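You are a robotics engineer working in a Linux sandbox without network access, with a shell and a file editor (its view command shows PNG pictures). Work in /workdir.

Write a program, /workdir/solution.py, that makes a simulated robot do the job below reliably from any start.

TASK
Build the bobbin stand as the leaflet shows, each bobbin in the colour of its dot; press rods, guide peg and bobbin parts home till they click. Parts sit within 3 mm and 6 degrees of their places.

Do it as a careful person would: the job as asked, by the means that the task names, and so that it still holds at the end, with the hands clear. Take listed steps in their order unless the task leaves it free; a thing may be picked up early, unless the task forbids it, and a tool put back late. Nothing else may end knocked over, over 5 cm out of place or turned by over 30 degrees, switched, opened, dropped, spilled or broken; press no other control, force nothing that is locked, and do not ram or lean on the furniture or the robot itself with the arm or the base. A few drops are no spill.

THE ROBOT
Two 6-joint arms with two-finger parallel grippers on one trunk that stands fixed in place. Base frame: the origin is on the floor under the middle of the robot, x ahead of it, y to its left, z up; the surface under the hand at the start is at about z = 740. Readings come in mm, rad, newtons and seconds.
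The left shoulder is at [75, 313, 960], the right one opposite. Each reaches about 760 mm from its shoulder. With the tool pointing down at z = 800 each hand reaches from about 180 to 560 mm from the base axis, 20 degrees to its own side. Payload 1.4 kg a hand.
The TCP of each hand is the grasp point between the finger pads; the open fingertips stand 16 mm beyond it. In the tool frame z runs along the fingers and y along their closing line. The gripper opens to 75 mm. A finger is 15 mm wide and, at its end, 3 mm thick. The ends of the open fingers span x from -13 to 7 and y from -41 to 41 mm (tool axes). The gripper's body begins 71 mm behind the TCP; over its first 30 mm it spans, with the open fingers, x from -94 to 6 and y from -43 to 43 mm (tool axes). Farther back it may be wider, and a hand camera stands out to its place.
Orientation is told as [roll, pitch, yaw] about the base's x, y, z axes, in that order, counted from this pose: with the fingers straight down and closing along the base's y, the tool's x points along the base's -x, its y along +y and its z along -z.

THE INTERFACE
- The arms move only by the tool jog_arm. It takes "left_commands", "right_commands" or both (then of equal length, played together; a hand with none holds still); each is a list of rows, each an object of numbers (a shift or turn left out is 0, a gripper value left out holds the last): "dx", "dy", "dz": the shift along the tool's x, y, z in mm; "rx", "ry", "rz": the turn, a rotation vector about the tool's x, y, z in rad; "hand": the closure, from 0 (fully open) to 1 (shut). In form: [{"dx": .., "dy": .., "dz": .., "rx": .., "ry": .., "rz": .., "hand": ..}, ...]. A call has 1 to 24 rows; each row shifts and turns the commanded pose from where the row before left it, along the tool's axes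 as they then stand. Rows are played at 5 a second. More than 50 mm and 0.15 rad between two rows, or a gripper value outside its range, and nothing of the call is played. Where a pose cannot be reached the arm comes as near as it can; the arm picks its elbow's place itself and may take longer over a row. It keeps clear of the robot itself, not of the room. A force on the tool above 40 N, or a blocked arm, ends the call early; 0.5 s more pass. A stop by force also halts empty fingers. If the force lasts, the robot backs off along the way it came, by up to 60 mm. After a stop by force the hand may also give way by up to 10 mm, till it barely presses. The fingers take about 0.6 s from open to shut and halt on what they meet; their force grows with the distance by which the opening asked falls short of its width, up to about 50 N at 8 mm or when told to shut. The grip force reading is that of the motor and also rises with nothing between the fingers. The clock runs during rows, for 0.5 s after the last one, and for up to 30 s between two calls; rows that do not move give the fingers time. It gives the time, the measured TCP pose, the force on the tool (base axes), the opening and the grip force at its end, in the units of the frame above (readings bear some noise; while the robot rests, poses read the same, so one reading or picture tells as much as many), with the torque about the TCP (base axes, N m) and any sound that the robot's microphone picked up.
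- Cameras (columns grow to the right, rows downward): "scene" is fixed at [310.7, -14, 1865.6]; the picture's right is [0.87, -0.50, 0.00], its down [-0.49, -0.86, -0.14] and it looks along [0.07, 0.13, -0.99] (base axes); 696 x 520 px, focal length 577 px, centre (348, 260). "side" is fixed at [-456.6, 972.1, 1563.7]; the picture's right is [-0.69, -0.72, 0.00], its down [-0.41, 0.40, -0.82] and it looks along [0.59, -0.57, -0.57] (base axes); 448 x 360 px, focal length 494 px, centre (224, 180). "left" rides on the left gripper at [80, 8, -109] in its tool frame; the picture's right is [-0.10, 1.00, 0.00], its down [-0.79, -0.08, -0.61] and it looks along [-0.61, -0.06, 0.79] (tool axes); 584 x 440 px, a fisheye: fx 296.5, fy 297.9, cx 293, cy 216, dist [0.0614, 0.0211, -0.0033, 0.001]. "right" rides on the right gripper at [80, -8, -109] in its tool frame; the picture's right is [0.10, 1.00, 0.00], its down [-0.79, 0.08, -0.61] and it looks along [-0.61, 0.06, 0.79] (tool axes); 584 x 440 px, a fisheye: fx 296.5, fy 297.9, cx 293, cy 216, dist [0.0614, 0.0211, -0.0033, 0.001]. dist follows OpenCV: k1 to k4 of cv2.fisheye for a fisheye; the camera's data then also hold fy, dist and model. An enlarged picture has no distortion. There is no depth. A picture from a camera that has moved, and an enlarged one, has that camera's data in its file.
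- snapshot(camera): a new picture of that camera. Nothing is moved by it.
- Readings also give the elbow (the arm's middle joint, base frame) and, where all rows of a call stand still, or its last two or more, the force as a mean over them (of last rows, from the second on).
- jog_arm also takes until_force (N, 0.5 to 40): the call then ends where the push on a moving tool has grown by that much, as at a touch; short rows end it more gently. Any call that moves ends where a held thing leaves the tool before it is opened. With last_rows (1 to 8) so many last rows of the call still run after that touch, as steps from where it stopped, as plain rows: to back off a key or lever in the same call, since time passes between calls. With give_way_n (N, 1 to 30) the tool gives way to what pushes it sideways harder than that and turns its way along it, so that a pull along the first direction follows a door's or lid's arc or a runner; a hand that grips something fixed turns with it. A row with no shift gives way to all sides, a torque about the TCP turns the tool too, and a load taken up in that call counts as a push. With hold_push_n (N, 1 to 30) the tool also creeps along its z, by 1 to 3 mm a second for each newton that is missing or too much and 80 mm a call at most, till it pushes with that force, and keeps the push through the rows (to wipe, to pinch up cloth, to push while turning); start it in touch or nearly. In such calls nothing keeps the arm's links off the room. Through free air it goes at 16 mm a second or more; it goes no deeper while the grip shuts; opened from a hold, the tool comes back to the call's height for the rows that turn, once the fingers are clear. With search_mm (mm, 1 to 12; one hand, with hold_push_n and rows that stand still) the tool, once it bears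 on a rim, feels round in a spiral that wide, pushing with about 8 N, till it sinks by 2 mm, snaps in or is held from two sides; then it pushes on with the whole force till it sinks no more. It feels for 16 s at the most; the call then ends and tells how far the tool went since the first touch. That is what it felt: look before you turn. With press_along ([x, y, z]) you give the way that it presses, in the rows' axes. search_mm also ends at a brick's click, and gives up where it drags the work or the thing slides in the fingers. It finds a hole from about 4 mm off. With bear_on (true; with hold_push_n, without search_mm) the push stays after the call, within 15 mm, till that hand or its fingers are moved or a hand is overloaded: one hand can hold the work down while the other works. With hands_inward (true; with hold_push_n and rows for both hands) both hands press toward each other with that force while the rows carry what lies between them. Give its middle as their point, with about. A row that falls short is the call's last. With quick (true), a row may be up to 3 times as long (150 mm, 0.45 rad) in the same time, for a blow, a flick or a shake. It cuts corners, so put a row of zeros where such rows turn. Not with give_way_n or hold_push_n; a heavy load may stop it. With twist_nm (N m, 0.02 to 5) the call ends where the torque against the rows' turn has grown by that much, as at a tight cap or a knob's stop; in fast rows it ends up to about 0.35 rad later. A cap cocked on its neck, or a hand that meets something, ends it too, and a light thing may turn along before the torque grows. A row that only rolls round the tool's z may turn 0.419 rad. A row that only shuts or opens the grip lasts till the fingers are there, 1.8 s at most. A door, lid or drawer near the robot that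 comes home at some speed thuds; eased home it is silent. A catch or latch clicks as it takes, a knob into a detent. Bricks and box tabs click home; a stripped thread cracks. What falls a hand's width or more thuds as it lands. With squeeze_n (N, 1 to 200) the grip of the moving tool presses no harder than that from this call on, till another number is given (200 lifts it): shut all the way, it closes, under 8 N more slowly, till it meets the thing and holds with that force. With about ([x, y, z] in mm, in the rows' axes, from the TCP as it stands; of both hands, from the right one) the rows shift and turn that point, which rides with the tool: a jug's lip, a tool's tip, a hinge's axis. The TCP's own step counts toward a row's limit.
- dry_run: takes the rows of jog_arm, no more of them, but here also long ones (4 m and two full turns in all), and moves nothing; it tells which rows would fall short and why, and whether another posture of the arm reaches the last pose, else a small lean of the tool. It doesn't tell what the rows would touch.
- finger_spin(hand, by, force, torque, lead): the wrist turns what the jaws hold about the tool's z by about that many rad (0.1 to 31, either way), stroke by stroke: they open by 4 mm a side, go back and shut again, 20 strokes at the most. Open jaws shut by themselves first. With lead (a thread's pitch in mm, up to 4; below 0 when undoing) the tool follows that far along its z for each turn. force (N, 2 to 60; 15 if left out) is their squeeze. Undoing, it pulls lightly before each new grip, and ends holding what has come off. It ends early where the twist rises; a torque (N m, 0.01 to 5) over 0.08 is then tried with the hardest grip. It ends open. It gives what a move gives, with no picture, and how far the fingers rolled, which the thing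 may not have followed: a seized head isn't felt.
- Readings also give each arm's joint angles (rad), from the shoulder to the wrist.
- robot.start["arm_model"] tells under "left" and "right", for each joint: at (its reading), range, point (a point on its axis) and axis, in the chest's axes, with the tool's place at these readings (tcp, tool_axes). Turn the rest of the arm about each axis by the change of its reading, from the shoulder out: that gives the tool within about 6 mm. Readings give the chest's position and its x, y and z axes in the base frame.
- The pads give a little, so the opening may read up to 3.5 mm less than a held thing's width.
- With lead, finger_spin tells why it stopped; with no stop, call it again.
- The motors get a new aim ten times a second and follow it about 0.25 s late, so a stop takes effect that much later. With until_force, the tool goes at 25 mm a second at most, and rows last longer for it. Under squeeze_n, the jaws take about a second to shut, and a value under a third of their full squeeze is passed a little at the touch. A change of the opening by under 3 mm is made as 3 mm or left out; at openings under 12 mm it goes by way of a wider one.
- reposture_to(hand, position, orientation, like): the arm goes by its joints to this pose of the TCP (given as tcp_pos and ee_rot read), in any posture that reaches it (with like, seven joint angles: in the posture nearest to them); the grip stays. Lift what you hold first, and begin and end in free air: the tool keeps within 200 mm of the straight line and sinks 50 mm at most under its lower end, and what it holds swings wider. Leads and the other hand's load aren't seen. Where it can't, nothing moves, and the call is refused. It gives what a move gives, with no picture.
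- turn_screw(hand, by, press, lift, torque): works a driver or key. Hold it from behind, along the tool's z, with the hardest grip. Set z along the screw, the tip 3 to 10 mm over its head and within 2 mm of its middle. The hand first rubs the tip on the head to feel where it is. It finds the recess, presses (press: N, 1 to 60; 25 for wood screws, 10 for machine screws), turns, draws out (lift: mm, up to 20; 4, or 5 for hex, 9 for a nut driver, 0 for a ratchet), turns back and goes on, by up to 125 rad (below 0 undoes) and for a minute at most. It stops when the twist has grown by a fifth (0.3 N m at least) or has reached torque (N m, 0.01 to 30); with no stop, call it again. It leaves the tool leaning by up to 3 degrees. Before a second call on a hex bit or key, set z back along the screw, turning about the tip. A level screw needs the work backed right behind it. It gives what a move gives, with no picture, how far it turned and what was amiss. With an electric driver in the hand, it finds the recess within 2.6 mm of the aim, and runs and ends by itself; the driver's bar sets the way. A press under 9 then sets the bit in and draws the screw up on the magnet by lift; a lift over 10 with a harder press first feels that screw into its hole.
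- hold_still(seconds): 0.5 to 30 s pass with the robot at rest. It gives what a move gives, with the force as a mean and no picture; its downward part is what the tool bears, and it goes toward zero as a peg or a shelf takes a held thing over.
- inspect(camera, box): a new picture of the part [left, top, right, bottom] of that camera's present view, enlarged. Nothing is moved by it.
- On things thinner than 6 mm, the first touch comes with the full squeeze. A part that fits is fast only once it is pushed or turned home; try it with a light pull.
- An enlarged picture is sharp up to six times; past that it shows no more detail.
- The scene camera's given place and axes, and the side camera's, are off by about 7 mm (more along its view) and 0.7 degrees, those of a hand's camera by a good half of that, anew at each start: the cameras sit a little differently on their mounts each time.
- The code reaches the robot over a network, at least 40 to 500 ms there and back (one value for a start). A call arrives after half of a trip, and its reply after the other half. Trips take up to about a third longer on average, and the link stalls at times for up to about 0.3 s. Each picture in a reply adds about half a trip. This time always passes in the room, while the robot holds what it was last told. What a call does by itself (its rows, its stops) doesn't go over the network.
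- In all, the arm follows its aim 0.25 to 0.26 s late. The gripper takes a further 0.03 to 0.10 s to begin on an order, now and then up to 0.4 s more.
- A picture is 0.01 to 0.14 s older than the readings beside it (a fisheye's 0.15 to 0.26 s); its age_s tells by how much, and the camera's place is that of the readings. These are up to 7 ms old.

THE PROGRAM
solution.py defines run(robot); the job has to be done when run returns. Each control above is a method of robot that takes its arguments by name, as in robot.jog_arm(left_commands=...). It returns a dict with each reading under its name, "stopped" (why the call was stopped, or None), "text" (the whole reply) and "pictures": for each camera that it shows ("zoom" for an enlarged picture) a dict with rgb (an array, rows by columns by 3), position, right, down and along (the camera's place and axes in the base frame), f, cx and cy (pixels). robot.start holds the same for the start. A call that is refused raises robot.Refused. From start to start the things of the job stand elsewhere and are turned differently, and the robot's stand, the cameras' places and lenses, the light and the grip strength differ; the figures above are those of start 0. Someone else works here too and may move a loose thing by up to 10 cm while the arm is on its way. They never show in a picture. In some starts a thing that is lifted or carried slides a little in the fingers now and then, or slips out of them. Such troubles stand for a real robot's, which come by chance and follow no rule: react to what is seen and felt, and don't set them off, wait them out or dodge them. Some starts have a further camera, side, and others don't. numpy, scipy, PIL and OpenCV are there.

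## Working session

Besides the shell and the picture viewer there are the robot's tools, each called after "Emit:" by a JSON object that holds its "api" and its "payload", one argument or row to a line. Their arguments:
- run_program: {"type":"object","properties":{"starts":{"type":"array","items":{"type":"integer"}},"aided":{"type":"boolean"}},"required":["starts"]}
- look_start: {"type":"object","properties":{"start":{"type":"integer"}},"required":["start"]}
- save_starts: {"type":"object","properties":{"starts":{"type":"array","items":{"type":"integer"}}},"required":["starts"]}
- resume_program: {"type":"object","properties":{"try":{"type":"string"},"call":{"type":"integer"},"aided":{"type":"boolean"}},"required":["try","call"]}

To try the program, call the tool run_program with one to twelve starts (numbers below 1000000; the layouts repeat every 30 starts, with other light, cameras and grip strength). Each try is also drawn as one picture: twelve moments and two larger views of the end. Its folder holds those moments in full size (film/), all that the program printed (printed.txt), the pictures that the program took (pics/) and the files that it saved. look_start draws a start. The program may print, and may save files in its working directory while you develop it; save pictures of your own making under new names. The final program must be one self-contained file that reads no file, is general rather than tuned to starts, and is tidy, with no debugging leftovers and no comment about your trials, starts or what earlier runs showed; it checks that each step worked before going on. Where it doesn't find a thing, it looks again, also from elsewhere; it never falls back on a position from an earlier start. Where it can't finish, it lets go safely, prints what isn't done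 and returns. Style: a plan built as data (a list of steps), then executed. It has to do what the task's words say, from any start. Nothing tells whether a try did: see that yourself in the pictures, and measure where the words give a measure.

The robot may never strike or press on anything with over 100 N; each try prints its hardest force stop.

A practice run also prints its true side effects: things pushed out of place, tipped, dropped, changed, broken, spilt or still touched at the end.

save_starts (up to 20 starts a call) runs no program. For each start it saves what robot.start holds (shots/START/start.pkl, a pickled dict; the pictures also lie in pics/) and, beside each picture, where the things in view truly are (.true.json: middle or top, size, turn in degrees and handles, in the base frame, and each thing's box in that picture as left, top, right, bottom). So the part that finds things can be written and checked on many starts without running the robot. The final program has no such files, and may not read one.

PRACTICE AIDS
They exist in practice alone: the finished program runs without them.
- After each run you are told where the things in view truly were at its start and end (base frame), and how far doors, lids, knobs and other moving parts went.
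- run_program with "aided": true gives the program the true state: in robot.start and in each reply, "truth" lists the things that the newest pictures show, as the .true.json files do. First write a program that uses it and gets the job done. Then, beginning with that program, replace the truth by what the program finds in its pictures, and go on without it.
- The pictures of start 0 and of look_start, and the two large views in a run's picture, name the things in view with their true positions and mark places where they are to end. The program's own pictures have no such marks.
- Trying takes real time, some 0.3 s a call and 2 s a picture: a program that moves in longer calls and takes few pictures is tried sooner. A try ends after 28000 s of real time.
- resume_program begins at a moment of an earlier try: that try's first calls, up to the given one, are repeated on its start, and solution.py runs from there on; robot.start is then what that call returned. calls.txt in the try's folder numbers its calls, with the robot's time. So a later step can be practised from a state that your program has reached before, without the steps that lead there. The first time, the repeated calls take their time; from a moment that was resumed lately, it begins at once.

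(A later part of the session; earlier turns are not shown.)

```bash
cd /workdir; cat src/j_hands.py
```

```text
# --------------------------------------------------- taking and fitting parts

PECKS = np.r_[[(0, 0), (0, 0)], ring(1.1, n=3), ring(2.0, n=4)]
STAR = np.r_[[(0, 0)], ring(1, n=6)[[0, 3, 1, 4, 2, 5]], [(0, 0)]] @ np.eye(2, 3)
STROKE, TURNING_HEIGHT, LIGHT_PUSH = 0.52, 5.0, 2.0


class Hand:
    """What an arm does with a part."""

    def __init__(self, bench, arm):
        self.bench, self.arm = bench, arm

    def where(self):
        """The held part's pose by the arm's readings."""
        return self.arm.tool @ self.arm.load.pose

    def take(self, part, move, rise):
        arm, bench = self.arm, self.bench
        part.pose, hold = move.pick.tool @ move.grasp.pose, inv(move.grasp.pose)
        arm.open(move.pick.opening)
        bench.make_room(arm, move.pick.tool, shift(0, 0, rise) @ move.pick.tool)
        ready = move.pick.tool @ shift(0, 0, -BACK_OFF)
        bench.travel(arm, ready)
        self.make_sure(part, hold)
        try:
            self.approach(part, hold)
            arm.open(0)
            trace("grip", arm.width, arm.force)  #dev
            if not -5 < arm.width - move.grasp.width < 3:
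                raise Trouble(f"the grip on the {part} is {arm.width:.0f} mm wide")
        except Trouble:
            part.lost = True
            arm.open(move.pick.opening)
            arm.straight(ready, step=8)
            raise
        arm.held, arm.load = part, Load(part.shape, inv(arm.tool) @ part.pose)
        check(arm.straight(shift(0, 0, rise) @ arm.tool, step=5))
        self.feel()

    def make_sure(self, part, hold):
        """Checks from nearby that a part and those around it lie as they did when the hold was planned."""
        planned = part.pose
        self.bench.relocate(self.arm, part)
        if norm(untwist(inv(planned) @ part.pose)[3:]) > 0.12 or leeway(self.arm.model.rough(part.pose @ hold)) < 0.03:
            raise Trouble(f"the {part} lies otherwise than it seemed")

    def approach(self, part, hold):
        """Brings the open fingers around a part, looking again as they get nearer."""
        arm = self.arm
        arm.settle(part.pose @ hold @ shift(0, 0, -24), 2.0)
        self.bench.sharpen(arm, part, 2, 3)
        arm.settle(part.pose @ hold @ shift(0, 0, -9), 1.3)
        arm.settle(part.pose @ hold, 1.0, tries=4)

    def feel(self):
        """Finds how the held part sits in the fingers."""
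        arm, probes = self.arm, []
        self.check_grip()
        at = self.where()
        view = arm.look(apply(at, arm.load.shape.corners))
        for wide in (1, 3, 6):
            latitude = spread(np.array([2, 0.7, 2]) * wide, np.array([1.5, 4, 1.5]) * wide, arm.tool[:3, :3])
            probes.append(Body(arm.load.shape, at, latitude, inv(arm.load.pose)[:3, 3]))
            align([view], probes[-1:], reaches=(16 + 8 * wide, 8, 3, 2), search=True)
            trace("feel", probes[-1].match, probes[-1].seen, deg(untwist(inv(arm.tool) @ probes[-1].pose @ inv(arm.load.pose))))  #dev
            if probes[-1].match > 0.65:
                break
        best = max(probes, key=lambda probe: probe.match - 0.08 * probes.index(probe))
        show("feel", [view], [best])  #dev
        if best.match > 0.3:
            arm.load = Load(arm.load.shape, inv(arm.tool) @ best.pose)

    def check_grip(self):
        if self.arm.width < 3:
            raise Trouble(f"the {self.arm.held} has slipped from the fingers")

    def set_down(self, tool, opening, rise):
        """Lets go of the held part at a pose of the tool."""
        arm, part = self.arm, self.arm.held
        self.bench.make_room(arm, tool)
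        self.bench.travel(arm, shift(0, 0, rise) @ tool)
        self.check_grip()
        arm.straight(shift(0, 0, -2.5) @ tool, step=4, rest=1)
        part.pose, part.views = tool @ arm.load.pose, []
        self.release(opening)

    def release(self, opening):
        arm = self.arm
        arm.open(opening)
        arm.held = arm.load = None
        check(arm.straight(arm.tool @ shift(0, 0, -12), step=4))
        check(arm.straight(arm.tool @ shift(0, 0, 12 - BACK_OFF), step=12))


class Guide:
    """Leads a held part down onto its seat. Heights count from the seat."""

    def __init__(self, hand, step, planned):
        self.hand, self.bench, self.arm, self.part = hand, hand.bench, hand.arm, hand.arm.held
        self.step, self.planned, self.gates = step, planned, [gate - step.seat[2] for gate in step.gates]
        self.foot = UP * self.part.kind.height * (planned[2, 2] < 0)
        self.feet = self.foot + np.outer((-88, 88) if self.part.kind is RAIL_KIND else (0,), EX)
        self.seat, self.clicks, self.way, self.force = apply(planned, self.foot), self.arm.rig.clicks, 0, 0
        self.part.pose = planned

    @property
    def clicked(self):
        return self.arm.rig.clicks > self.clicks

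    def goal(self, height, aside=(0, 0)):
        turn = self.planned[:3, :3]
        if self.part.kind is not RAIL_KIND:
            turn = swing(self.part.pose[:3, 2], self.planned[:3, 2]) @ self.part.pose[:3, :3]
        return pose(turn, self.seat + (*aside, height) - turn @ self.foot)

    def tool(self, height, aside=(0, 0)):
        return self.goal(height, aside) @ inv(self.arm.load.pose)

    def offset(self):
        """Where the foot is, counted from the seat."""
        return apply(self.hand.where(), self.foot) - self.seat

    def height(self):
        return self.offset()[2]

    def passes(self, height):
        """The poses that the tool will pass or aim at from a height on."""
        arm, home = self.arm, self.tool(0)
        strained = arm.model.strained(arm.posture(home), apply(arm.load.pose, self.foot), -0.8 * self.step.force * UP)
        way_down = [self.tool(h) for h in np.linspace(height, 0, int(height / 45) + 2)]
        return [*way_down, arm.model.tool(strained), home @ shift(0, 0, -BACK_OFF)]

    def hover(self):
        top = self.tool(self.gates[0] + HOVER)
        self.bench.make_room(self.arm, *self.passes(self.gates[0] + HOVER))
        self.bench.travel(self.arm, top)
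        self.hand.feel()

    def watch(self, height):
        """Has the other hand look at where the foot comes to a height."""
        across = 12 * unit(self.arm.tool[:3, 0] * (1, 1, 0))
        mouths = apply(self.goal(height), self.feet)
        points = np.array([mouth + side * across + up * UP for mouth in mouths for side in (-1, 1) for up in (2, 12, 24)])
        self.bench.watch(self.arm.other, points, self.passes(height + 4))

    def look(self, height):
        """Measures with both hands' cameras where the part is in the fingers and over the stand."""
        arm = self.arm
        for again in (False, True):
            if again:
                self.hand.feel()
            self.hand.check_grip()
            focus = np.r_[apply(self.hand.where(), self.part.shape.corners), apply(self.goal(height - 20), self.feet)]
            probe = self.bench.measure(self.part, self.hand.where(), focus)
            if probe.match > 0.45:
                break
        else:
            raise Trouble(f"the {self.part} is not to be seen in the fingers")
        trace("  in hand", deg(untwist(inv(arm.tool) @ probe.pose @ inv(arm.load.pose))))  #dev
        self.part.pose, arm.load = probe.pose, Load(probe.shape, inv(arm.tool) @ probe.pose)
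        trace("  offset", apply(probe.pose, self.feet) - apply(self.planned, self.feet), np.degrees(probe.pose[:2, 2]))  #dev

    def sink(self, height):
        """Goes down to a height, looking again whenever the part meets with resistance."""
        for _ in range(5):
            if self.height() < height + 4 or not self.arm.straight(self.tool(height), step=12, until_force=12)["stopped"]:
                return
            self.look(self.height())
        raise Trouble(f"the {self.part} catches on its way down")

    def thread(self, height):
        """Brings the foot past a rim at a height, pecking round about if it catches."""
        arm = self.arm
        self.watch(height)
        if height + 12 < self.height() < height + HOVER + 10:
            self.look(height)
        self.sink(height + 6)
        for attempt, aside in enumerate(PECKS):
            if attempt % 2 == 0 or attempt == 1:
                self.look(height)
            arm.settle(self.tool(height + 2.5, aside), 1.0 if height == self.gates[0] else 1.8, apply(arm.load.pose, self.feet))
            if self.dip(height, aside):
                return
            check(arm.straight(self.tool(height + 5, self.offset()[:2]), self.tool(height + 5, aside), step=4))
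        raise Trouble(f"the {self.part} does not go in")

    def astray(self):
        return norm(self.offset()[:2]) > 7.5

    def dip(self, rim, aside):
        """Tries to get the foot past a rim, gently at first and then with a growing push; tells whether it did."""
        for depth in (4, 8):
            check(self.arm.straight(self.tool(rim - depth, aside), step=1.5))
            trace("  dip", rim - depth, self.height(), self.arm.force)  #dev
            if self.height() > rim - 1.5:
                break
        if self.height() > rim - 5:
            for force, sway in ((1.5, 2), (5, 2), (8, 2.5)):
                if self.height() > rim - 5 and not self.clicked and not self.astray():
                    self.bear(force, sway, aside)
            self.ease()
        return self.height() < rim - 4 and not self.astray() or self.clicked

    def bear(self, force, sway=0.0, aside=None):
        """Pushes the foot straight down, and sways it to all sides meanwhile (both in N)."""
        arm, offset = self.arm, self.offset()
        tool, foot = self.tool(offset[2], offset[:2] if aside is None else aside), apply(arm.load.pose, self.foot)
        if force > self.force and norm(offset[:2]) > 12:
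            raise Trouble(f"the {self.part} is not over its place")
        if force > self.force and self.bench.room_to_press(arm, tool, foot, force) < 0:
            raise Trouble(f"there is no room to press the {self.part}")
        self.force = force
        check(arm.push(tool, foot, *((sway * STAR if sway else np.zeros((1, 3))) - force * UP)))
        trace("  bear", force, sway, self.offset(), arm.force, self.clicked)  #dev

    def ease(self):
        while self.force > LIGHT_PUSH:
            self.bear(max(self.force - 8, LIGHT_PUSH))

    def press(self, sway, probing):
        """Pushes the part home with a growing force and eases off again; when probing, only if it stands proud at first."""
        check(self.arm.straight(self.tool(max(self.height() - 12, 0)), step=3, rest=1))
        for force in range(4, self.step.force + 1, 4):
            if self.clicked or force == 8 and probing and self.height() < 2.2:
                break
            self.bear(force, sway * (force <= 8))
        self.ease()

    def about(self, turn):
        return shift(*self.seat) @ flat(0, 0, 0, turn) @ shift(*-self.seat)

    def free_turn(self, way):
        """How far the hand can go round the seat one way."""
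        clutter, model = self.bench.clutter(), self.arm.model
        for turn in np.linspace(0, 2 * STROKE, 9):
            tools = [self.about(way * (turn + STROKE / 4)) @ self.tool(height) for height in (0, TURNING_HEIGHT)]
            if any(leeway(model.rough(T)) < 0.08 or clutter.slack(model, T, self.arm.width + 14, enough=2) < 1 for T in tools):
                break
        return turn

    def orbit(self, turn, height):
        self.part.pose = self.about(turn) @ self.part.pose
        check(self.arm.straight(self.tool(height), step=6))

    def turn_on(self):
        """Raises the part a little and turns it on, from a new grip farther back if the hand has no room."""
        arm, rooms = self.arm, {way: self.free_turn(way) for way in (1, -1)}
        way = self.way = self.way or max(rooms, key=rooms.get)
        back = min(rooms[-way], STROKE) * (rooms[way] < 0.45 * STROKE)
        ahead = min(back + rooms[way], STROKE)
        trace("  turn on", rooms[1], rooms[-1], way, back, ahead)  #dev
        self.bench.make_room(arm, *(self.about(way * turn) @ self.tool(0) for turn in np.linspace(-back, max(ahead - back, 0), 5)))
        if back:
            arm.open(arm.width + 14)
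            try:
                self.orbit(-way * back, self.height())
                arm.settle(self.tool(0), 1.5)
            finally:
                arm.open(0)
            self.hand.feel()
        check(arm.straight(self.tool(TURNING_HEIGHT), step=3))
        self.orbit(way * ahead, TURNING_HEIGHT)
        self.watch(0)
        self.look(0)

    def lead(self):
        """Threads the part and presses it home. A keyed part that sinks in without a click is turned till its key takes."""
        jams, turns, proud = 0, 0, False
        for attempt in itertools.count():
            for gate in self.gates:
                if self.height() > gate - 2.5:
                    self.thread(gate)
            if self.height() > 20:
                self.watch(0)
                self.sink(12)
                self.look(0)
            self.press(sway=1.5 * proud * jams, probing=self.step.keyed and not proud)
            if self.clicked:
                return
            self.look(0)
            proud = self.height() > 1.5
            jams += proud
            if jams == 3:
                break
            if proud:
                continue
            if self.step.keyed and turns < 6:
                turns += 1
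                self.turn_on()
            elif attempt or not self.step.clicks:
                return
        if self.height() > 2:
            raise Trouble(f"the {self.part} does not go home")

    def verify(self):
        """Checks by sight that a part which has been let go sits on its seat."""
        part, home = self.part, self.part.pose
        probe = self.bench.measure(part, home, apply(home, part.shape.corners))
        miss = norm(apply(probe.pose, self.feet) - apply(home, self.feet), axis=1).max()
        trace("verify", str(part), probe.match, miss, np.degrees(angle(probe.pose[:3, 2], home[:3, 2])))  #dev
        if probe.match < 0.4 or miss > 2.6 or angle(probe.pose[:3, 2], home[:3, 2]) > 0.09:
            part.pose, part.lost = probe.pose, probe.match < 0.4
            raise Trouble(f"the {part} does not sit in its place")

    def break_off(self):
        """Lifts a part that is barely in clear of the stand; one that is threaded is lowered and let go."""
        arm, top = self.arm, self.gates[0]
        if norm(self.offset()[:2]) > 15 or self.height() > top + 12:
            return
        deep = self.height() < top - 9 and not self.astray()
        with contextlib.suppress(Trouble):
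            arm.straight(arm.tool, step=5)
            arm.straight(shift(0, 0, (0 if deep else top + 15) - self.height()) @ arm.tool, step=5, until_force=8 if deep else 15)
        if self.height() < top - 2:
            self.part.pose, self.part.lost, self.part.views = self.hand.where(), self.height() > 12, []
            self.hand.release(arm.width + 14)
```

```bash
cd /workdir; cat src/h_plan.py src/k_job.py; cut -c1-200 src/hh_lies.py
```

```text
# ------------------------------------------------------- grasps and stances

ROD_TOP = 130.0
BACK_OFF, HOVER = 50.0, 30.0
Grasp = namedtuple("Grasp", "pose width merit")
Stance = namedtuple("Stance", "score tool opening")
Move = namedtuple("Move", "score arm grasp pick place target")
# A pose of a part, how far it has to go straight up from there, and the force (N) that presses it if this is its seat.
Spot = namedtuple("Spot", "pose rise force", defaults=(0,))


class Kind:
    """A sort of part: its shape, how it may be held, and the turns that leave it unchanged.

    lift is how far it has to rise straight up from where it lies.
    """

    def __init__(self, name, shape, grasps, spins=36, two_ended=False, lift=16):
        self.name, self.shape, self.lift = name, shape, lift
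        self.height = shape.corners[:, 2].max()
        self.middle = UP * self.height / 2
        self.grasps = [g for g in grasps if PALM.gap(apply(g.pose, shape.skin), 9) > 5]
        turns = [flat(0, 0, 0, a) for a in np.arange(spins) * 2 * np.pi / spins]
        self.flip = pose(rot(EX * np.pi), 2 * self.middle)
        self.turns = np.array(turns + [self.flip @ T for T in turns if two_ended])


def grasp(tilt, contact, at, width, merit):
    """The upright part's point at is held at the pads' point contact, the tool leaning by tilt degrees."""
    upright = pose(tool_pose((0, 0, 0), 0, np.radians(tilt))[:3, :3].T, contact)
    return Grasp(upright @ shift(*-np.asarray(at, float)), width, merit)


def end_grasps(length, contact, merit):
    """Grasps of a lying part between its two ends."""
    return [Grasp(pose(rot(EX * a), contact) @ shift(0, 0, -length / 2), length, merit) for a in (np.pi / 2, -np.pi / 2)]


def tip_drop(tilt, contact):
    """How far the fingertips reach below the contact point of a tool that leans by tilt degrees."""
    down = np.sin(np.radians(tilt)) * EX + np.cos(np.radians(tilt)) * UP
    return ((FINGER.corners - contact) @ down).max()


def boss_grasps(width):
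    """Grasps of the boss on top of a disc, with the fingertips just above the disc."""
    contacts = [(tilt, np.array([3.5 if tilt > 25 else 1.0, 0, 13])) for tilt in (-35, -25, -15, 0, 15, 25, 35, 42, 49, 55, 62)]
    return [grasp(tilt, c, UP * (19 + tip_drop(tilt, c)), width, -(tilt / 70) ** 2) for tilt, c in contacts]


TILTS = (-60, -50, -40, -25, -10, 10, 25, 35, 45, 55, 62, 70)
CROSSWISE = (-120, -105, -90, -75, 80, 90, 105, 120, 130, 140)
ROD_GRASPS = [grasp(t, (0, 0, 4), UP * h, 8, -h / 150 - ((t - 35) / 60) ** 2) for t in TILTS for h in (60, 80, 105, 130)]
ROD_GRASPS += [grasp(t, (x, 0, 13.5), UP * h, 8, -2) for h in (74, 110)
               for t, x in ((62, -3), (70, -3), (90, 1), (-75, 5), (-60, 5), (-50, 5))]
CORE_GRASPS = [grasp(t, (0, 0, 6), UP * h, 33, -((t - 20) / 90) ** 2 - h / 100) for t in TILTS for h in (35, 48)]
CORE_GRASPS += [grasp(t, (0, 0, z), UP * h, 33, -1 - (z + h) / 50) for t in (-75, 80, 90) for z in (6, 11) for h in (35, 56)]
CORE_GRASPS += [grasp(t, (0, 0, 8), UP * h, 33, -2.5) for t in (-150, -125, -100, 110, 135, 160) for h in (22, 35)]
CORE_GRASPS += end_grasps(70, (0, 0, 4), -3)
PEG_GRASPS = [grasp(t, c, UP * (h + tip_drop(t, c)), 18, merit) for t in TILTS for h, merit in ((16, 0), (44, -1))
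              for c in [np.array([-4.0, 0, 8] if t > 0 else [1.0, 0, 11])]]
PEG_GRASPS += [grasp(t, (1 + 2 * (t > 110), 0, z), UP * h, 18, merit - (z - 11) / 4)
               for t in CROSSWISE for z in (11, 13.5) for h, merit in ((21, 0), (54, -1))]
PEG_GRASPS += end_grasps(61, (1, 0, 10), -1.5) + end_grasps(61, (3, 0, 12), -2)
RAIL_GRASPS = [grasp(t, (1, 0, 8), (x, 0, 3 + tip_drop(t, (1, 0, 8))), 22, -(x / 70) ** 2 - (t / 70) ** 2)
               for t in (-35, -20, 0, 15, 30, 45, 55) for x in range(-88, 89, 22)]

PEG_KIND = Kind("guide peg", PEG, PEG_GRASPS)
ROD_KIND = Kind("rod", ROD, ROD_GRASPS, two_ended=True, lift=40)
WHORL_KIND = Kind("whorl", WHORL, boss_grasps(15.6))
CORE_KIND = Kind("core", CORE, CORE_GRASPS)
END_KIND = Kind("end", END, boss_grasps(24.4), lift=22)
RAIL_KIND = Kind("rail", RAIL, RAIL_GRASPS, spins=2)


class Planner:
    """Finds how a part gets from where it lies to its seat, by way of a resting place if need be."""

    def __init__(self, bench, clutter, kind, holds):
        self.bench, self.clutter, self.kind, self.holds = bench, clutter, kind, holds

    def stance(self, arm, hold, spot):
        """The best way for an arm to hold a part at a spot, or None."""
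        tools = spot.pose @ self.kind.turns @ inv(hold.pose)
        lean = np.abs(tools[:, 2, 1])
        lowest = (tools[:, 2, :3] @ fingers(FINGER.corners, hold.width).T).min(1) + tools[:, 2, 3]
        tools = tools[(lean < 0.6) & (lowest > self.clutter.floor)]
        if not len(tools):
            return None
        lifts = np.linspace(0, spot.rise, int(spot.rise / 25) + 2)
        paths = np.stack([shift(0, 0, up) @ tools for up in lifts] + [tools @ shift(0, 0, -BACK_OFF * k) for k in (0.5, 1)], 1)
        postures = arm.model.rough(paths)
        room = leeway(postures).min(1)
        wring = np.nan_to_num((postures[:, 0, 4] - np.pi / 2) ** 2 + 0.3 * postures[:, 0, 5] ** 2)
        hopes = 6 * np.minimum(room - 0.35, 0) - 0.3 * wring - 8 * tools[:, 2, 1] ** 2
        for flop in self.bench.flops:
            hopes -= 1.5 * np.exp(-(((tools - flop) / (0.5, 0.5, 0.5, 40)) ** 2).sum((1, 2)))
        best = None
        for i in sorted(np.flatnonzero(room > 0.06), key=lambda i: -hopes[i]):
            for spare, cost in ((24, 0), (14, 0.3), (8, 0.8)):
                if best and hopes[i] - cost <= best.score:
                    break
                slack, opening = 6.0, min(hold.width + spare, 75)
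                for k, T in enumerate(paths[i]):
                    if slack > 0:
                        slack = self.clutter.slack(arm.model, T, hold.width if 0 < k < len(lifts) else opening, enough=slack, graze=9)
                score = hopes[i] - cost - 1.5 * (1 - slack / 6) ** 2
                if slack > 0 and spot.force:
                    score -= ramp(self.bench.room_to_press(arm, tools[i], hold.pose[:3, 3], 0.85 * spot.force), 3, -15) * 2
                    score -= ramp(arm.model.give(postures[i, 0], hold.pose[:3, 3], 0.7 * spot.force), 210, 290) * 1.5
                if slack > 0 and (not best or score > best.score):
                    best = Stance(score, tools[i], opening)
        return best

    def stances(self, spot, among=None):
        """The stance for each of the holds that has one at a spot."""
        lowest = apply(spot.pose, self.kind.shape.corners)[:, 2].min()
        self.clutter.floor = min(self.bench.support(*apply(spot.pose, self.kind.middle)[:2]), TRAY, lowest)
        found = {i: self.stance(*self.holds[i], spot) for i in (range(len(self.holds)) if among is None else among)}
        return {i: s for i, s in found.items() if s}

    def ease(self, stances):
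        return max((s.score + self.holds[i][1].merit for i, s in stances.items()), default=-np.inf)

    def move(self, picks, places, target):
        moves = [Move(self.holds[i][1].merit + picks[i].score + places[i].score, *self.holds[i], picks[i], places[i], target)
                 for i in picks.keys() & places.keys()]
        return max(moves, key=lambda m: m.score, default=None)

    def direct(self, picks, target):
        return self.move(picks, self.stances(target, picks), target)

    def by_rest(self, picks, seat, rests):
        """The move to the best resting place, scored with the move from there to the seat, or None."""
        places, best = self.stances(seat), None
        if not (picks and places):
            return None
        ideal = self.ease(picks) + self.ease(places)
        for count, rest in enumerate(rests):
            if best and best.score > ideal - 0.5 - count / 10:
                break
            first = self.direct(picks, rest)
            second = first and self.direct(places, rest)
            if second and (not best or first.score + second.score > best.score):
                best = first._replace(score=first.score + second.score)
        return best

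    def first_move(self, picks, seat, rests):
        """The first move on the best way to the seat, or None."""
        move = self.direct(picks, seat)
        if move and move.score > -4.5:
            return move
        detour = self.by_rest(picks, seat, rests)
        return detour if not move or detour and detour.score - 1 > move.score else move


def viewpoints(arm, target, distances, elevations, count=4000):
    """Tool poses within easy reach whose camera looks past the fingers at the target."""
    low, high = np.transpose([distances, np.radians(elevations), (-np.pi, np.pi), (0.08, 0.36), (-0.35, 0.35)])
    distance, elevation, azimuth, above, aside = np.random.default_rng(0).uniform(low, high, (count, 5)).T
    sight = np.c_[np.cos(elevation) * np.cos(azimuth), np.cos(elevation) * np.sin(azimuth), -np.sin(elevation)]
    angles = np.c_[azimuth + aside, elevation + above - np.pi / 2]
    tools = np.tile(np.eye(4), (count, 1, 1))
    tools[:, :3, :3] = Rotation.from_euler("ZY", angles).as_matrix() @ FINGERS_DOWN
    tools[:, :3, 3] = target - sight * distance[:, None] - tools[:, :3, :3] @ arm.model.mount[:3, 3]
    return tools[leeway(arm.model.rough(tools)) > 0.2]


def parking(arm):
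    """Tool poses on an arm's own side, the handiest first."""
    spots = itertools.product((310, 230), (310, 390, 470), (1010, 1100, 1190), (0, 0.6, 1.2), (0.45, 1.0))
    tools = np.array([tool_pose((x, y * arm.side, z), yaw * arm.side, tilt) for x, y, z, yaw, tilt in spots])
    postures = arm.model.rough(tools)
    order = np.argsort(norm(postures - postures[0], axis=1))
    return tools[order][leeway(postures[order]) > 0.15]


def in_sight(arm, T, points, bodies=()):
    """Which of the points the hand's camera sees with the tool at T."""
    camera = T @ arm.model.mount
    seen = arm.lens.shows(arm.lens.project(points, camera), 15)
    for body in (Body(gripper_shape(round(arm.width)), T), *bodies):
        if seen.any():
            seen &= ~body.hides(camera[:3, 3], points, 1.0)
    return seen


# ------------------------------------------------------------------- the job

# A step seats one part: seat is the place of its foot on the plank, gates are the heights of the
# rims that the foot has to pass on its way down, and force (N) is the most that it is pressed with.
# A keyed part clicks only when it is turned the right way.
Step = namedtuple("Step", "kind colour seat gates force clicks keyed", defaults=(32, True, False))
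PLAN = [
    Step(PEG_KIND, None, PEG_HOLE - 13 * UP, [0]),
    *(Step(ROD_KIND, None, hole - 18 * UP, [0]) for hole in ROD_HOLES),
    *(Step(WHORL_KIND, colour, hole, [ROD_TOP], force=8, clicks=False) for colour, hole in zip(COLOURS, ROD_HOLES)),
    *(Step(CORE_KIND, colour, hole + 18 * UP, [ROD_TOP, 28]) for colour, hole in zip(COLOURS, ROD_HOLES)),
    *(Step(END_KIND, colour, hole + 78 * UP, [ROD_TOP, 88], keyed=True) for colour, hole in zip(COLOURS, ROD_HOLES)),
    Step(RAIL_KIND, None, ROD_HOLES[1] + 118 * UP, [ROD_TOP], force=10, clicks=False),
]
Errand = namedtuple("Errand", "step part move")
MOVES_PER_STEP, PATIENCE = 14, 9000


def suits(part, step):
    return part.kind is step.kind and part.colour == step.colour


class Job:
    """Works through the plan, one errand of a hand at a time."""

    def __init__(self, robot):
        self.bench = Bench(Rig(robot), [Part(step.kind, step.colour) for step in PLAN])
        self.todo, self.unclicked, self.errand, self.stance, self.setbacks = list(PLAN), [], None, None, 0

    def seat(self, step):
        return Spot(self.bench.plank.pose @ shift(*step.seat), step.gates[0] - step.seat[2] + HOVER, step.force)

    def prepare(self):
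        """Finds the plank, lets each arm learn its errors on it, and takes stock of the trays."""
        bench = self.bench
        persist(bench.find_plank)
        bench.find_leaflet()
        for arm in bench.arms:
            persist(bench.calibrate, arm)
            persist(bench.survey, arm)

    def work(self):
        moves = 0
        while self.todo:
            if moves == MOVES_PER_STEP or self.bench.rig.time > PATIENCE:
                raise Trouble("too many attempts have failed")
            left = len(self.todo)
            try:
                self.advance()
            except Trouble as trouble:
                print(f"Trying again: {trouble}.")
                trace("TROUBLE", trouble)  #dev
                persist(self.recover)
            moves = moves + 1 if len(self.todo) == left else 0

    def advance(self):
        """Takes a part unless one is in hand, and brings it to its seat or to a resting place."""
        self.stance = None
        self.bench.find_plank()
        if not self.errand:
            errand = step, part, move = self.choose()
            trace("===", str(part), move.arm.name, move.score, tilt_of(move.pick.tool), tilt_of(move.place.tool), "seat" if move.target.force else "rest", self.bench.rig.reply["time"])  #dev
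            self.errand, self.stance, self.setbacks = errand, move.pick, 0
            Hand(self.bench, move.arm).take(part, move, 0 if self.threaded(part.pose, step) else part.kind.lift)
            checkpoint(self)  #dev
        step, part, move = self.errand
        hand, target = Hand(self.bench, move.arm), self.seat(step) if move.target.force else move.target
        if self.threaded(hand.where(), step):
            self.fit(hand, step, move.pick._replace(tool=move.arm.tool))
        else:
            place = self.stance = self.place_for(move, target)
            if not place or self.setbacks > 2:
                self.put_aside(hand)
            elif target.force:
                self.fit(hand, step, place)
            else:
                hand.set_down(place.tool, place.opening, part.kind.lift)
        self.errand = None
        checkpoint(self)  #dev

    def choose(self):
        """The next errand: a part on its way to a seat of the present stage, or one that is in the way of it."""
        bench, kind = self.bench, self.todo[0].kind
        side = next(SIDES[name] for name, tray in TRAYS.items() if kind in tray.kinds)
        stage = sorted((s for s in self.todo if s.kind is kind), key=lambda s: -norm(self.seat(s).pose[:3, 3] - column(side)))
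        for part in bench.loose():
            if part.kind is kind and part.lost:
                seats = [self.seat(s).pose for s in stage if suits(part, s)]
                seats = [seat for seat in seats if norm(seat[:2, 3] - part.whereabouts) < 60]
                bench.hunt(part, [Part(kind, part.colour, shift(0, 0, up) @ seat) for seat in seats for up in (0, 9)])
        pairs = [(step, part) for step in stage for part in bench.loose() if suits(part, step)]
        pairs.sort(key=lambda pair: not self.threaded(pair[1].pose, pair[0]))
        for step, part in pairs:
            if kind is CORE_KIND and not part.oriented and not self.threaded(part.pose, step):
                bench.orient(part)
            planner = bench.planner(part)
            if self.threaded(part.pose, step):
                picks = planner.stances(Spot(part.pose, 14, step.force))
                move = planner.move(picks, picks, self.seat(step))
            else:
                move = planner.first_move(planner.stances(part.spot), self.seat(step), bench.rests(part))
            if move:
                return Errand(step, part, move)
        for _, part in pairs:
            for blocker in bench.blockers(part):
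                step, planner = next(s for s in self.todo if suits(blocker, s)), bench.planner(blocker)
                move = planner.by_rest(planner.stances(blocker.spot), self.seat(step), bench.rests(blocker, part))
                if move:
                    return Errand(step, blocker, move)
        pairs[0][1].lost = True
        raise Trouble(f"there is no way to take the {pairs[0][1]}")

    def threaded(self, at, step):
        """Whether a part with the pose at already stands on the axis of a step's seat."""
        ends = apply(inv(self.seat(step).pose) @ at, [(0, 0, 0), 2 * step.kind.middle])
        return norm(ends[:, :2], axis=1).max() < 9 and ends[:, 2].min() < step.gates[0] - step.seat[2] - 2

    def place_for(self, move, target):
        """The planned stance at the target, or a new one after a setback, if the part has slid or if the target has moved."""
        arm = move.arm
        changes = untwist(inv(move.grasp.pose) @ arm.load.pose), untwist(inv(move.target.pose) @ target.pose)
        if not self.setbacks and all(norm(change[:3]) < 4 and norm(change[3:]) < 0.1 for change in changes):
            return move.place._replace(tool=move.place.tool @ move.grasp.pose @ inv(arm.load.pose))
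        return self.bench.planner(arm.held, holder=arm).stances(target).get(0)

    def guide(self, hand, step, near):
        """A guide to that pose of the held part on its seat which is most like a given one."""
        return Guide(hand, step, min(self.seat(step).pose @ step.kind.turns, key=lambda T: norm(T[:3, :3] - near[:3, :3])))

    def fit(self, hand, step, place):
        """Seats the part in a hand, lets go of it and checks that it sits right."""
        part, guide = hand.arm.held, self.guide(hand, step, place.tool @ hand.arm.load.pose)
        try:
            if not self.threaded(hand.where(), step):
                guide.hover()
            guide.lead()
        finally:
            if guide.clicked:
                self.tick_off(step, part, guide.goal(0))
        part.pose, part.views = guide.goal(0), []
        hand.release(place.opening)
        if not guide.clicked:
            guide.verify()
            self.tick_off(step, part, part.pose)
            self.unclicked += [part] * step.clicks
        print("seated", part, guide.clicked, round(self.bench.rig.time))  #dev

    def tick_off(self, step, part, at):
        part.pose, part.seated = at, True
        self.todo = [other for other in self.todo if other is not step]

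    def put_aside(self, hand):
        """Sets a held part down on a free spot, or lets it go as close above one as the hand can get."""
        arm, part = hand.arm, hand.arm.held
        planner = self.bench.planner(part, holder=arm)
        for up in (0, 10, 25, 50, 90):
            for rest in self.bench.rests(part):
                place = planner.stances(rest._replace(pose=shift(0, 0, up) @ rest.pose)).get(0)
                if place:
                    hand.set_down(place.tool, place.opening, part.kind.lift)
                    part.pose, part.lost = rest.pose, up > 0
                    return
        raise Trouble(f"there is no place to set the {part} down")

    def recover(self):
        """Notes which stance did not work, and frees the hand from a part that has slipped out or is on the stand."""
        self.setbacks += 1
        if self.stance:
            self.bench.flops.append(self.stance.tool)
        if not self.errand:
            return
        step, part, move = self.errand
        arm, hand = move.arm, Hand(self.bench, move.arm)
        with contextlib.suppress(Trouble):
            self.bench.park(arm.other)
        if arm.held and part.seated:
            arm.straight(arm.tool, step=5)
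            hand.release(arm.width + 14)
        elif arm.held and arm.width < 3:
            part.near, part.pose, part.lost = hand.where()[:2, 3], None, True
            hand.release(20)
        elif arm.held:
            self.guide(hand, step, hand.where()).break_off()
        if not arm.held:
            self.errand = None

    def stand_clear(self):
        """Sets down whatever is still held and takes both hands away."""
        for arm in self.bench.arms:
            with contextlib.suppress(Trouble):
                if arm.held:
                    persist(self.put_aside, Hand(self.bench, arm))
        for arm in self.bench.arms:
            with contextlib.suppress(Trouble):
                persist(self.bench.park, arm)
            arm.open(75)


def persist(action, *arguments):
    """Does something, trying up to three times."""
    for tries_left in (2, 1, 0):
        try:
            return action(*arguments)
        except Trouble as trouble:
            trace("TROUBLE", trouble)  #dev
            if not tries_left:
                raise
            print(f"Trying again: {trouble}.")


def run(robot):
    job = Job(robot)
    try:
        job.prepare()
        checkpoint(job)  #dev
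        job.work()
    except Trouble as trouble:
        print(f"Giving up: {trouble}.")
    job.stand_clear()
    for step in job.todo:
        print(f"Not done: the {Part(step.kind, step.colour)} is not fitted.")
    for part in job.unclicked:
        print(f"Not done: the {part} is in its place but has not clicked.")
    if not job.todo and not job.unclicked:
        print("The bobbin stand is built.")


# ------------------------------------------------------ how loose parts rest

Lie = namedtuple("Lie", "pose yaws template")
ON_SIDE = pose(rot(EY * np.pi / 2))
HUB, DISC_FACE, AROUND_DISC = ring(8.5, n=8), ring(24), ring(37)
LIES = {
    WHORL_KIND: [Lie(np.eye(4), [0], [(None, 762, DISC_FACE, 1), (None, 762, AROUND_DISC, -0.8), ("white", 774, HUB, -0.7)])],
    END_KIND: [Lie(np.eye(4), [0], [(None, 762, DISC_FACE, 0.6), (None, 762, AROUND_DISC, -0.8), ("white", 774, HUB, 0.5)])],
    CORE_KIND: [Lie(np.eye(4), [0], [(None, 805, ring(12.5), 1), (None, 805, ring(26), -1)]),
                Lie(shift(-35, 0, 16.5) @ ON_SIDE, degrees(0, 180, 7.5),
                    [(None, 762, np.r_[patch(22, 11, 5, 3), patch(31, 6, 2, 2)], 1), (None, 762, border(41, 23, 6, 3), -1)])],
    PEG_KIND: [Lie(shift(-30, 0, 9) @ ON_SIDE, degrees(0, 360, 10),
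                   [("ivory", 756, np.r_[patch(4, 5, 2, 2, (-11, 0)), patch(3, 5, 2, 2, (23, 0)), patch(6, 2, 3, 2, (6, 0))], 1),
                    ("ivory", 756, border(31, 15, 7, 2, (5, 0)), -1)])],
    RAIL_KIND: [Lie(np.eye(4), degrees(0, 180, 2), [("beech", 762, patch(101, 7, 14, 2), 1), ("beech", 762, patch(95, 20, 10, 2), -0.6),
                                                    ("beech", 762, patch(113, 5, 2, 2), -0.4)])],
    ROD_KIND: [Lie(shift(-74, 0, 4) @ ON_SIDE, degrees(0, 180, 2), [("steel", 748, patch(70, 1.5, 14, 2), 1),
                                                                    ("steel", 748, border(84, 12, 10, 1), -1)])]}
```

```bash
cd /workdir; cat src/c_vision.py src/g_find.py; cat dev/xt.py; cat dev/t64.py
```

```text
# -------------------------------------------------------------------- vision

class View:
    """A picture with its lens, the pose of its camera, and the hands that may hide things in it."""

    def __init__(self, picture, camera=None, hands=(), mat=None):
        self.rgb = picture["rgb"].astype(np.float32)
        self.light = (self.rgb / 255) ** 2.2
        self.size = np.array(self.rgb.shape[1::-1])
        told = pose(orthogonal(np.array([picture[k] for k in ("right", "down", "along")]).T), picture["position"])
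        self.camera = told if camera is None else camera
        self.fisheye = picture.get("dist")
        self.focal = np.array([picture["f"], picture.get("fy", picture["f"])])
        self.centre = np.array([picture["cx"], picture["cy"]]) - (0.5 if self.fisheye is None else 0.7)
        self.riders, self.mat = [(hand.shape, inv(self.camera) @ hand.pose) for hand in hands], mat

    @property
    def hands(self):
        return [Body(shape, self.camera @ at) for shape, at in self.riders]

    def project(self, points, camera=None):
        X = apply(inv(self.camera if camera is None else camera), points)
        if self.fisheye is None:
            return self.centre + self.focal * X[..., :2] / np.maximum(X[..., 2:], 1e-3)
        r = np.maximum(norm(X[..., :2], axis=-1, keepdims=True), 1e-9)
        off = np.arctan2(r, X[..., 2:])
        return self.centre + self.focal * X[..., :2] * off * np.polyval([*self.fisheye[::-1], 1], off ** 2) / r

    def shows(self, pixels, border=3):
        return ((pixels > border) & (pixels < self.size - 1 - border)).all(-1)

    def sample(self, image, pixels):
        grid = np.asarray(pixels, np.float32).reshape(-1, 2)
        rows = np.resize(grid, (len(grid) // 1024 + 1, 1024, 2))
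        values = cv2.remap(image, rows, None, cv2.INTER_LINEAR, borderMode=cv2.BORDER_REPLICATE)
        return values.reshape((-1,) + image.shape[2:])[:len(grid)].reshape(pixels.shape[:-1] + image.shape[2:])

    def contrast(self, pixels, normals, reach):
        """The strength of edges along each normal, in half pixels from -reach to reach."""
        along = np.arange(-reach - 0.75, reach + 1, 0.5)
        line = pixels[:, None] + along[:, None] * normals[:, None]
        tangents = (normals[:, ::-1] * [1, -1])[:, None]
        light = sum(self.sample(self.light, line + k * tangents) for k in (-2, -1, 0, 1, 2)) / 5
        level = cv2.blur(light.max(-1), (12, 1))[:, 1:-2]
        return norm(light[:, 3:] - light[:, :-3], axis=-1) * 77 / (level + 0.01) ** 0.545


class Body:
    """A shape at a pose. spread is how far it may be off, as a covariance about pivot."""

    def __init__(self, shape, at, spread=None, pivot=(0, 0, 0)):
        self.shape, self.pose, self.spread, self.pivot = shape, at, spread, np.asarray(pivot, float)
        self.match = self.seen = 0.0

    def hides(self, eye, points, grow):
        back = inv(self.pose)
        return self.shape.hides(apply(back, eye), apply(back, points), grow)


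def spread(mm, degrees, axes=np.eye(3)):
    both = np.kron(np.eye(2), axes)
    return both @ np.diag(np.r_[np.ones(3) * mm, np.radians(np.ones(3) * degrees)] ** 2) @ both.T


FIXED = spread(0, 0)


def visible_edges(view, body, others):
    """The body's edge points in sight: places, pixels, normals, and normal pixels per mm."""
    eye = view.camera[:3, 3]
    local_eye = apply(inv(body.pose), eye)
    step = np.clip(7 * norm(local_eye) / view.focal[0], 1.2, 6)
    points, tangents = body.shape.edges(local_eye, step)
    keep = ~body.shape.hides(local_eye, points, -0.15)
    points, tangents = apply(body.pose, points[keep]), tangents[keep] @ body.pose[:3, :3].T
    keep = view.shows(view.project(points)) & (norm(np.cross(tangents, unit(points - eye)), axis=1) > 0.15)
    for other in (*view.hands, *others):
        if other is not body and keep.any():
            keep[keep] = ~other.hides(eye, points[keep], 0.3)
    points, tangents = points[keep], tangents[keep]
    pixels = view.project(points)
    slopes = np.stack([view.project(points + 0.01 * e) - pixels for e in np.eye(3)], -1) / 0.01
    normals = unit(np.einsum("nij,nj->ni", slopes, tangents))[:, ::-1] * [1, -1]
    return points, pixels, normals, np.einsum("ni,nij->nj", normals, slopes)


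def edge_peaks(strength):
    """Sub-pixel places of the peaks in each row of strength, and their weights (0 elsewhere)."""
    a, b, c = strength[:, :-2], strength[:, 1:-1], strength[:, 2:]
    places = (np.arange(b.shape[1]) - (b.shape[1] - 1) / 2) / 2
    places = places + 0.25 * np.clip((a - c) / np.minimum(a - 2 * b + c, -1e-6), -1, 1)
    nearby = cv2.dilate(b, np.ones((1, 17)))
    return places, ((b >= a) & (b > c)) * b ** 2 / (b ** 2 + 7.0 ** 2) * np.sqrt(b / (nearby + 1e-6))


def best_guess(slopes, weights, mean, covariance, rng):
    """A random search, narrowing step by step, for the shift that lays most points on edges."""
    prior, middle, rows = np.linalg.inv(covariance), (weights.shape[1] - 1) / 2, np.arange(len(slopes))
    centres, scatter = mean[None], covariance
    for _ in range(7):
        width = np.clip(0.5 * np.sqrt(np.median(np.einsum("ni,ij,nj->n", slopes, scatter, slopes))), 1, 12)
        kernel = np.exp(-0.5 * (np.arange(-int(2 * width), int(2 * width) + 1) / width) ** 2)
        padded = np.pad(weights, ((0, 0), (len(kernel) // 2,) * 2))
        score = np.max([k * padded[:, i:i + weights.shape[1]] for i, k in enumerate(kernel)], 0)
        tries = rng.multivariate_normal(0 * mean, scatter, 1200) + centres[rng.integers(len(centres), size=1200)]
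        index = np.clip(np.rint(2 * tries @ slopes.T + middle).astype(int), 0, weights.shape[1] - 1)
        merit = score[rows, index].sum(1) - 0.7 * np.einsum("ni,ij,nj->n", tries - mean, prior, tries - mean)
        centres = tries[np.argsort(-merit)[:40]]
        scatter = 0.15 * np.cov(centres.T) + 0.15 * scatter
    return centres[0]


def align(views, bodies, loose=(), reaches=(12, 4, 2, 2), search=False):
    """Moves the bodies that have a spread until their edges lie on those in the pictures.

    Bodies without a spread only hide things, and FIXED ones serve as landmarks. loose lists
    (views, spread) of cameras that may move too. Sets each body's match (the share of its edges
    that were found) and its covariance.
    """
    shown = sorted((b for b in bodies if b.spread is not None), key=lambda b: b.spread is FIXED)
    free = [b for b in shown if b.spread is not FIXED]
    spreads = [b.spread for b in free] + [s for _, s in loose]
    n = 6 * len(spreads)
    covariance, total = np.zeros((n, n)), np.zeros(n)
    for i, s in enumerate(spreads):
        covariance[6 * i:6 * i + 6, 6 * i:6 * i + 6] = s
    prior = np.linalg.inv(covariance)
    for stage, reach in enumerate(reaches):
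        pivots = [apply(b.pose, b.pivot) for b in free] + [group[0].camera[:3, 3] for group, _ in loose]
        slopes, strength, owner = [], [], []
        for view, (i, body) in itertools.product(views, enumerate(shown)):
            points, pixels, normals, gain = visible_edges(view, body, bodies)
            if len(points):
                block = np.zeros((len(points), n))
                movers = [(i, 1)] * (i < len(free)) + [(len(free) + k, -1) for k, (group, _) in enumerate(loose) if view in group]
                for k, sign in movers:
                    block[:, 6 * k:6 * k + 6] = sign * np.c_[gain, np.cross(points - pivots[k], gain)]
                slopes.append(block)
                strength.append(view.contrast(pixels, normals, reach))
                owner += [i] * len(points)
        if len(owner) < 12:
            for body in shown:
                body.match = body.seen = 0.0
            return
        slopes, owner = np.vstack(slopes), np.array(owner)
        places, weights = edge_peaks(np.vstack(strength))
        x, rows, widths = np.zeros(n), np.arange(len(owner)), np.geomspace(reach / 1.5, max(reach / 8, 0.4), 6)
        if search and stage == 0:
            thin = slice(None, None, len(owner) // 400 + 1)
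            x = best_guess(slopes[thin], weights[thin], -total, covariance, np.random.default_rng(0))
            widths = (2, 1.5, 1)
        for width in widths:
            like = weights / (1 + ((places - (slopes @ x)[:, None]) / width) ** 2) ** 2
            pick = like.argmax(1)
            w = 0.3 * like[rows, pick] / width ** 2
            information = slopes.T @ (slopes * w[:, None]) + prior
            x = np.linalg.solve(information, slopes.T @ (w * places[rows, pick]) - prior @ total)
        total += x
        moves = [shift(*p) @ twist(v) @ shift(*-p) for p, v in zip(pivots, x.reshape(-1, 6))]
        for body, move in zip(free, moves):
            body.pose = move @ body.pose
        for (group, _), move in zip(loose, moves[len(free):]):
            for view in group:
                view.camera = move @ view.camera
    hit = (np.abs(places[rows, pick] - slopes @ x) < 1.0) & (weights[rows, pick] > 0.3)
    for i, body in enumerate(shown):
        body.seen = (owner == i).sum()
        body.match = hit[owner == i].sum() / max(body.seen, 1)
        body.covariance = np.linalg.inv(information)[6 * i:6 * i + 6, 6 * i:6 * i + 6]


# ------------------------------------------------------------ finding things

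COLOURS = ("orange", "teal", "purple")
CELL = 2.0
FIELD = np.array([[100.0, -650.0], [900.0, 820.0]])


def ramp(value, low, high):
    return np.clip((value - low) / (high - low), 0, 1)


def tones(view):
    """Logarithmic redness, blueness and brightness of each pixel."""
    r, g, b = np.log(cv2.GaussianBlur(view.rgb, (0, 0), 0.6) + 8).transpose(2, 0, 1)
    return np.dstack([r - g, b - g, np.max([r, g, b], 0)])


def mat_tone(view):
    """The tones of the green table mat, which serve as this picture's white balance."""
    x, y = np.meshgrid(np.arange(260, 620, 5.0), np.arange(-400, 650, 5.0))
    pixels = view.project(np.stack([x, y, 0 * x + TABLE], -1))
    seen = view.sample(tones(view), pixels[view.shows(pixels)])
    seen = seen[seen[:, 2] > np.percentile(seen[:, 2], 70) - 0.6]
    return np.median(seen[np.argsort(seen[:, 0] + seen[:, 1])[:len(seen) // 3 + 1]], 0)


def materials(view):
    """For each material, how much each pixel looks like it (0 to 1)."""
    red, blue, bright = np.float32(tones(view) - view.mat).transpose(2, 0, 1)
    on_mat = (np.hypot(red, blue) < 0.03) & (np.abs(bright) < 0.5)
    bright = bright - np.median(np.r_[bright[on_mat], np.zeros(3000, np.float32)])
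    burnt = ramp(view.rgb, 238, 252).transpose(2, 0, 1)
    hot, yellow = red + 0.3 * burnt[0] - 0.1 * burnt[1], 0.1 * burnt[1] - blue
    grey = np.maximum(ramp(np.hypot(red - 0.09, blue - 0.05), 0.24, 0.14), burnt.min(0))
    wide, narrow = (cv2.getStructuringElement(cv2.MORPH_ELLIPSE, (n, n)) for n in (29, 13))
    streak = cv2.morphologyEx(bright, cv2.MORPH_CLOSE, narrow) - cv2.morphologyEx(bright, cv2.MORPH_OPEN, narrow)
    return {"orange": ramp(hot, 0.28, 0.42) * ramp(blue, -0.05, -0.18),
            "teal": ramp(red, -0.15, -0.35),
            "purple": ramp(blue, 0.18, 0.35) * ramp(red, 0.1, 0.25),
            "beech": ramp(hot + yellow, 0.12, 0.3) * ramp(yellow, 0.02, 0.12) * ramp(red, 0.55, 0.4) * ramp(bright, -0.3, 0.1),
            "walnut": ramp(red, 0.08, 0.2) * ramp(np.abs(blue + 0.05), 0.3, 0.2),
            "white": grey * ramp(bright, 0.1, 0.6),
            "ivory": grey * ramp(bright, 0.0, 0.3) * ramp(cv2.morphologyEx(bright, cv2.MORPH_TOPHAT, wide), 0.08, 0.25),
            "steel": grey * np.maximum(ramp(streak, 0.08, 0.25), ramp(red, 0.1, 0.16)),
            "lit": ramp(bright, -0.75, -0.55)}


def unhidden(view, bodies):
    """A mask of the pixels that none of the bodies covers."""
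    mask = np.ones(view.rgb.shape[:2], np.float32)
    for body in bodies:
        for _, corners in body.shape.pieces:
            corners = apply(body.pose, corners)
            if apply(inv(view.camera), corners)[:, 2].min() > 10:
                cv2.fillConvexPoly(mask, cv2.convexHull(view.project(corners).astype(np.int32)), 0)
    return mask


class Survey:
    """Maps of the table from above, one for each material and height, merged from several views."""

    def __init__(self, views, covers=()):
        self.views, self.sources, self.maps = views, [], {}
        for view in views:
            looks = materials(view)
            looks["lit"] *= unhidden(view, (*view.hands, *covers))
            self.sources.append((view, looks))
        self.grid = np.stack(np.meshgrid(*(np.arange(*span, CELL) for span in FIELD.T), indexing="ij"), -1)

    def map(self, material, height):
        if (material, height) not in self.maps:
            points = np.dstack([self.grid, np.full(self.grid.shape[:2], height)])
            total, weight = 0.0, 0.02
            for view, looks in self.sources:
                pixels, rays = view.project(points), points - view.camera[:3, 3]
                lit, value = view.sample(np.dstack([looks["lit"], looks[material]]), pixels).transpose(2, 0, 1)
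                distance = norm(rays, axis=-1)
                share = lit * view.shows(pixels) * np.minimum(view.focal[0] / distance, 1) * (rays[..., 2] / distance) ** 4
                total, weight = total + share * value, weight + share
            self.maps[material, height] = np.pad(np.float32(total / weight), 150)
        return self.maps[material, height]

    def search(self, template, yaws, region=FIELD, count=3, own=None):
        """The best places (score, x, y, yaw) of a template: rows of material (None: own), height, points, weight."""
        (x0, y0), (x1, y1) = ((np.clip(region, *FIELD) - FIELD[0]) / CELL).astype(int)
        scores = np.zeros((len(yaws), x1 - x0, y1 - y0), np.float32)
        for score, yaw in zip(scores, yaws):
            for material, height, points, weight in template:
                image = self.map(material or own, height)
                steps = np.rint(points @ rot(UP * yaw)[:2, :2].T / CELL).astype(int) + 150
                score += sum(image[x0 + i:x1 + i, y0 + j:y1 + j] for i, j in steps) * (weight / len(points))
        best, found = scores.max(0), []
        for _ in range(count):
            i, j = np.unravel_index(best.argmax(), best.shape)
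            found.append((float(best[i, j]), *self.grid[x0 + i, y0 + j], yaws[scores[:, i, j].argmax()]))
            cv2.circle(best, (int(j), int(i)), 12, -9, -1)
        return found


def ring(radius, at=(0, 0), n=16):
    return circle(0, radius, n)[0][:, :2] + at[:2]


def patch(x, y, nx, ny, at=(0, 0)):
    return np.array(list(itertools.product(np.linspace(-x, x, nx), np.linspace(-y, y, ny)))) + at


def border(x, y, nx, ny, at=(0, 0)):
    return np.r_[patch(x, y, nx, 2, at), patch(x, y, 2, ny + 2, at)[np.arange(2 * ny + 4) % (ny + 2) % (ny + 1) > 0]]


def degrees(*span):
    return np.radians(np.arange(*span))


PLANK_TEMPLATE = [("walnut", PLANK_TOP, border(128, 53, 10, 4), 0.5), ("walnut", PLANK_TOP, border(147, 72, 10, 4), -0.5)]
PLANK_TEMPLATE += [(colour, PLANK_TOP, ring(radius, dot, 6), weight) for colour, dot in zip(COLOURS, DOTS)
                   for radius, weight in ((4, 0.2), (16, -0.2))]
RIM_TEMPLATE = [("beech", 750.0, border(127.5, 167.5, 14, 16), 1.3), ("beech", 750.0, border(141, 181, 7, 8), -1)]
RACK_TEMPLATE = [("beech", 768.0, patch(86, 8, 12, 2, (0, 120)), 0.4)] + [(*row[:3], row[3] * 0.6) for row in RIM_TEMPLATE]
LEAFLET_TEMPLATE = [("white", TABLE + up * 0.866, patch(0, 200, 1, 12, (up / 2, 0)), weight)
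                    for up, weight in ((8, 0.6), (60, 0.4))] + [("white", TABLE, patch(0, 200, 1, 12, (-15, 0)), -1)]


def fit(views, body, covers):
    """Aligns a body with the three views that show it best."""
    counts = [len(visible_edges(view, body, covers)[0]) for view in views]
    best = [copy.copy(views[i]) for i in np.argsort(counts)[::-1][:3]]
    align(best[:1], [body, *covers], reaches=(12, 5), search=True)
    align(best, [body, *covers], [([view], spread(1.0, 0.25)) for view in best[1:]], reaches=(7, 3, 2))
    return body.match
CALLS=[0]
def tilt_of(T): return round(np.degrees(np.arctan2(-T[2,0],-T[2,2])))
class Counted:
    def __init__(s,r): s.r=r; s.Refused=r.Refused; s.start=dict(r.start)
    def __getattr__(s,k):
        def f(**a):
            CALLS[0]+=1; return getattr(s.r,k)(**a)
        return f
def named_():
    N={k:v for k,v in globals().items() if isinstance(v,(Shape,Kind)) or isinstance(v,type) and v.__module__==Shape.__module__ or v is FIXED or v is UNFIXED}
    N.update({f'PLAN{i}':s for i,s in enumerate(PLAN)}); return N
def checkpoint(job):
    ids={id(v):k for k,v in named_().items()}
    class P(pickle.Pickler):
        def persistent_id(s,o):
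            if isinstance(o,Counted): return 'robot'
            if isinstance(o,np.ndarray) and o.size>100000: return 'big'
            return ids.get(id(o))
    with open(f'c{CALLS[0]:04d}.pkl','wb') as f: P(f).dump(job)
    trace('CHECKPOINT',CALLS[0],'cpu',round(time.process_time()))
def unpickle(folder,call,R=None):
    N=named_(); N.update(robot=R,big=None)
    class U(pickle.Unpickler):
        def persistent_load(s,k): return N[k]
    job=U(open(f'/workdir/runs/{folder}/c{call:04d}.pkl','rb')).load()
    for p in job.bench.parts: p.views=[]
    return job
def restore(robot,folder,call):
    CALLS[0]=call; return unpickle(folder,call,Counted(robot))
run_=run
PATIENCE=4000
def run(robot): run_(Counted(robot))
exec(open('dev/lib.py').read()); exec(open('dev/xt.py').read().split('run_=run')[0])
def trace(*a): pass
def follow(s,path,speed=40):
    print('  FOLLOW',s.name,len(path),s.model.tool(path[-1])[:3,3].round())
    s.q=path[-1]; s.fix=UNFIXED; s.rebase(np.zeros(6))
Arm.follow=follow
def opn(s,w): s.width=w
Arm.open=opn
if __name__=='__main__':
    job=unpickle('040_start48',569); b=job.bench
    st,p,mv=job.choose(); a=mv.arm; a.width=mv.pick.opening
    ready=mv.pick.tool@shift(0,0,-BACK_OFF); print(p,a.name,p.middle,a.tool[:3,3],a.q,ready[:3,3],a.posture(ready))
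    b.make_room(a,mv.pick.tool); cl=b.clutter(beside=a.other)
    print('slack',cl.slack(a.model,a.tool,a.width,None,50,-50),cl.slack(a.model,ready,a.width,None,50,-50))
    for q in np.linspace(a.q,a.posture(ready),12): T=a.model.tool(q); print(T[:3,3].round(),round(cl.slack(a.model,T,a.width,None,50,-50)),round(PALM.gap(apply(inv(T),a.model.links(q)[0]),99)-47))
    t0=time.process_time()
    try: b.travel(a,ready)
    except Trouble as t: print(t)
    print(time.process_time()-t0)
```

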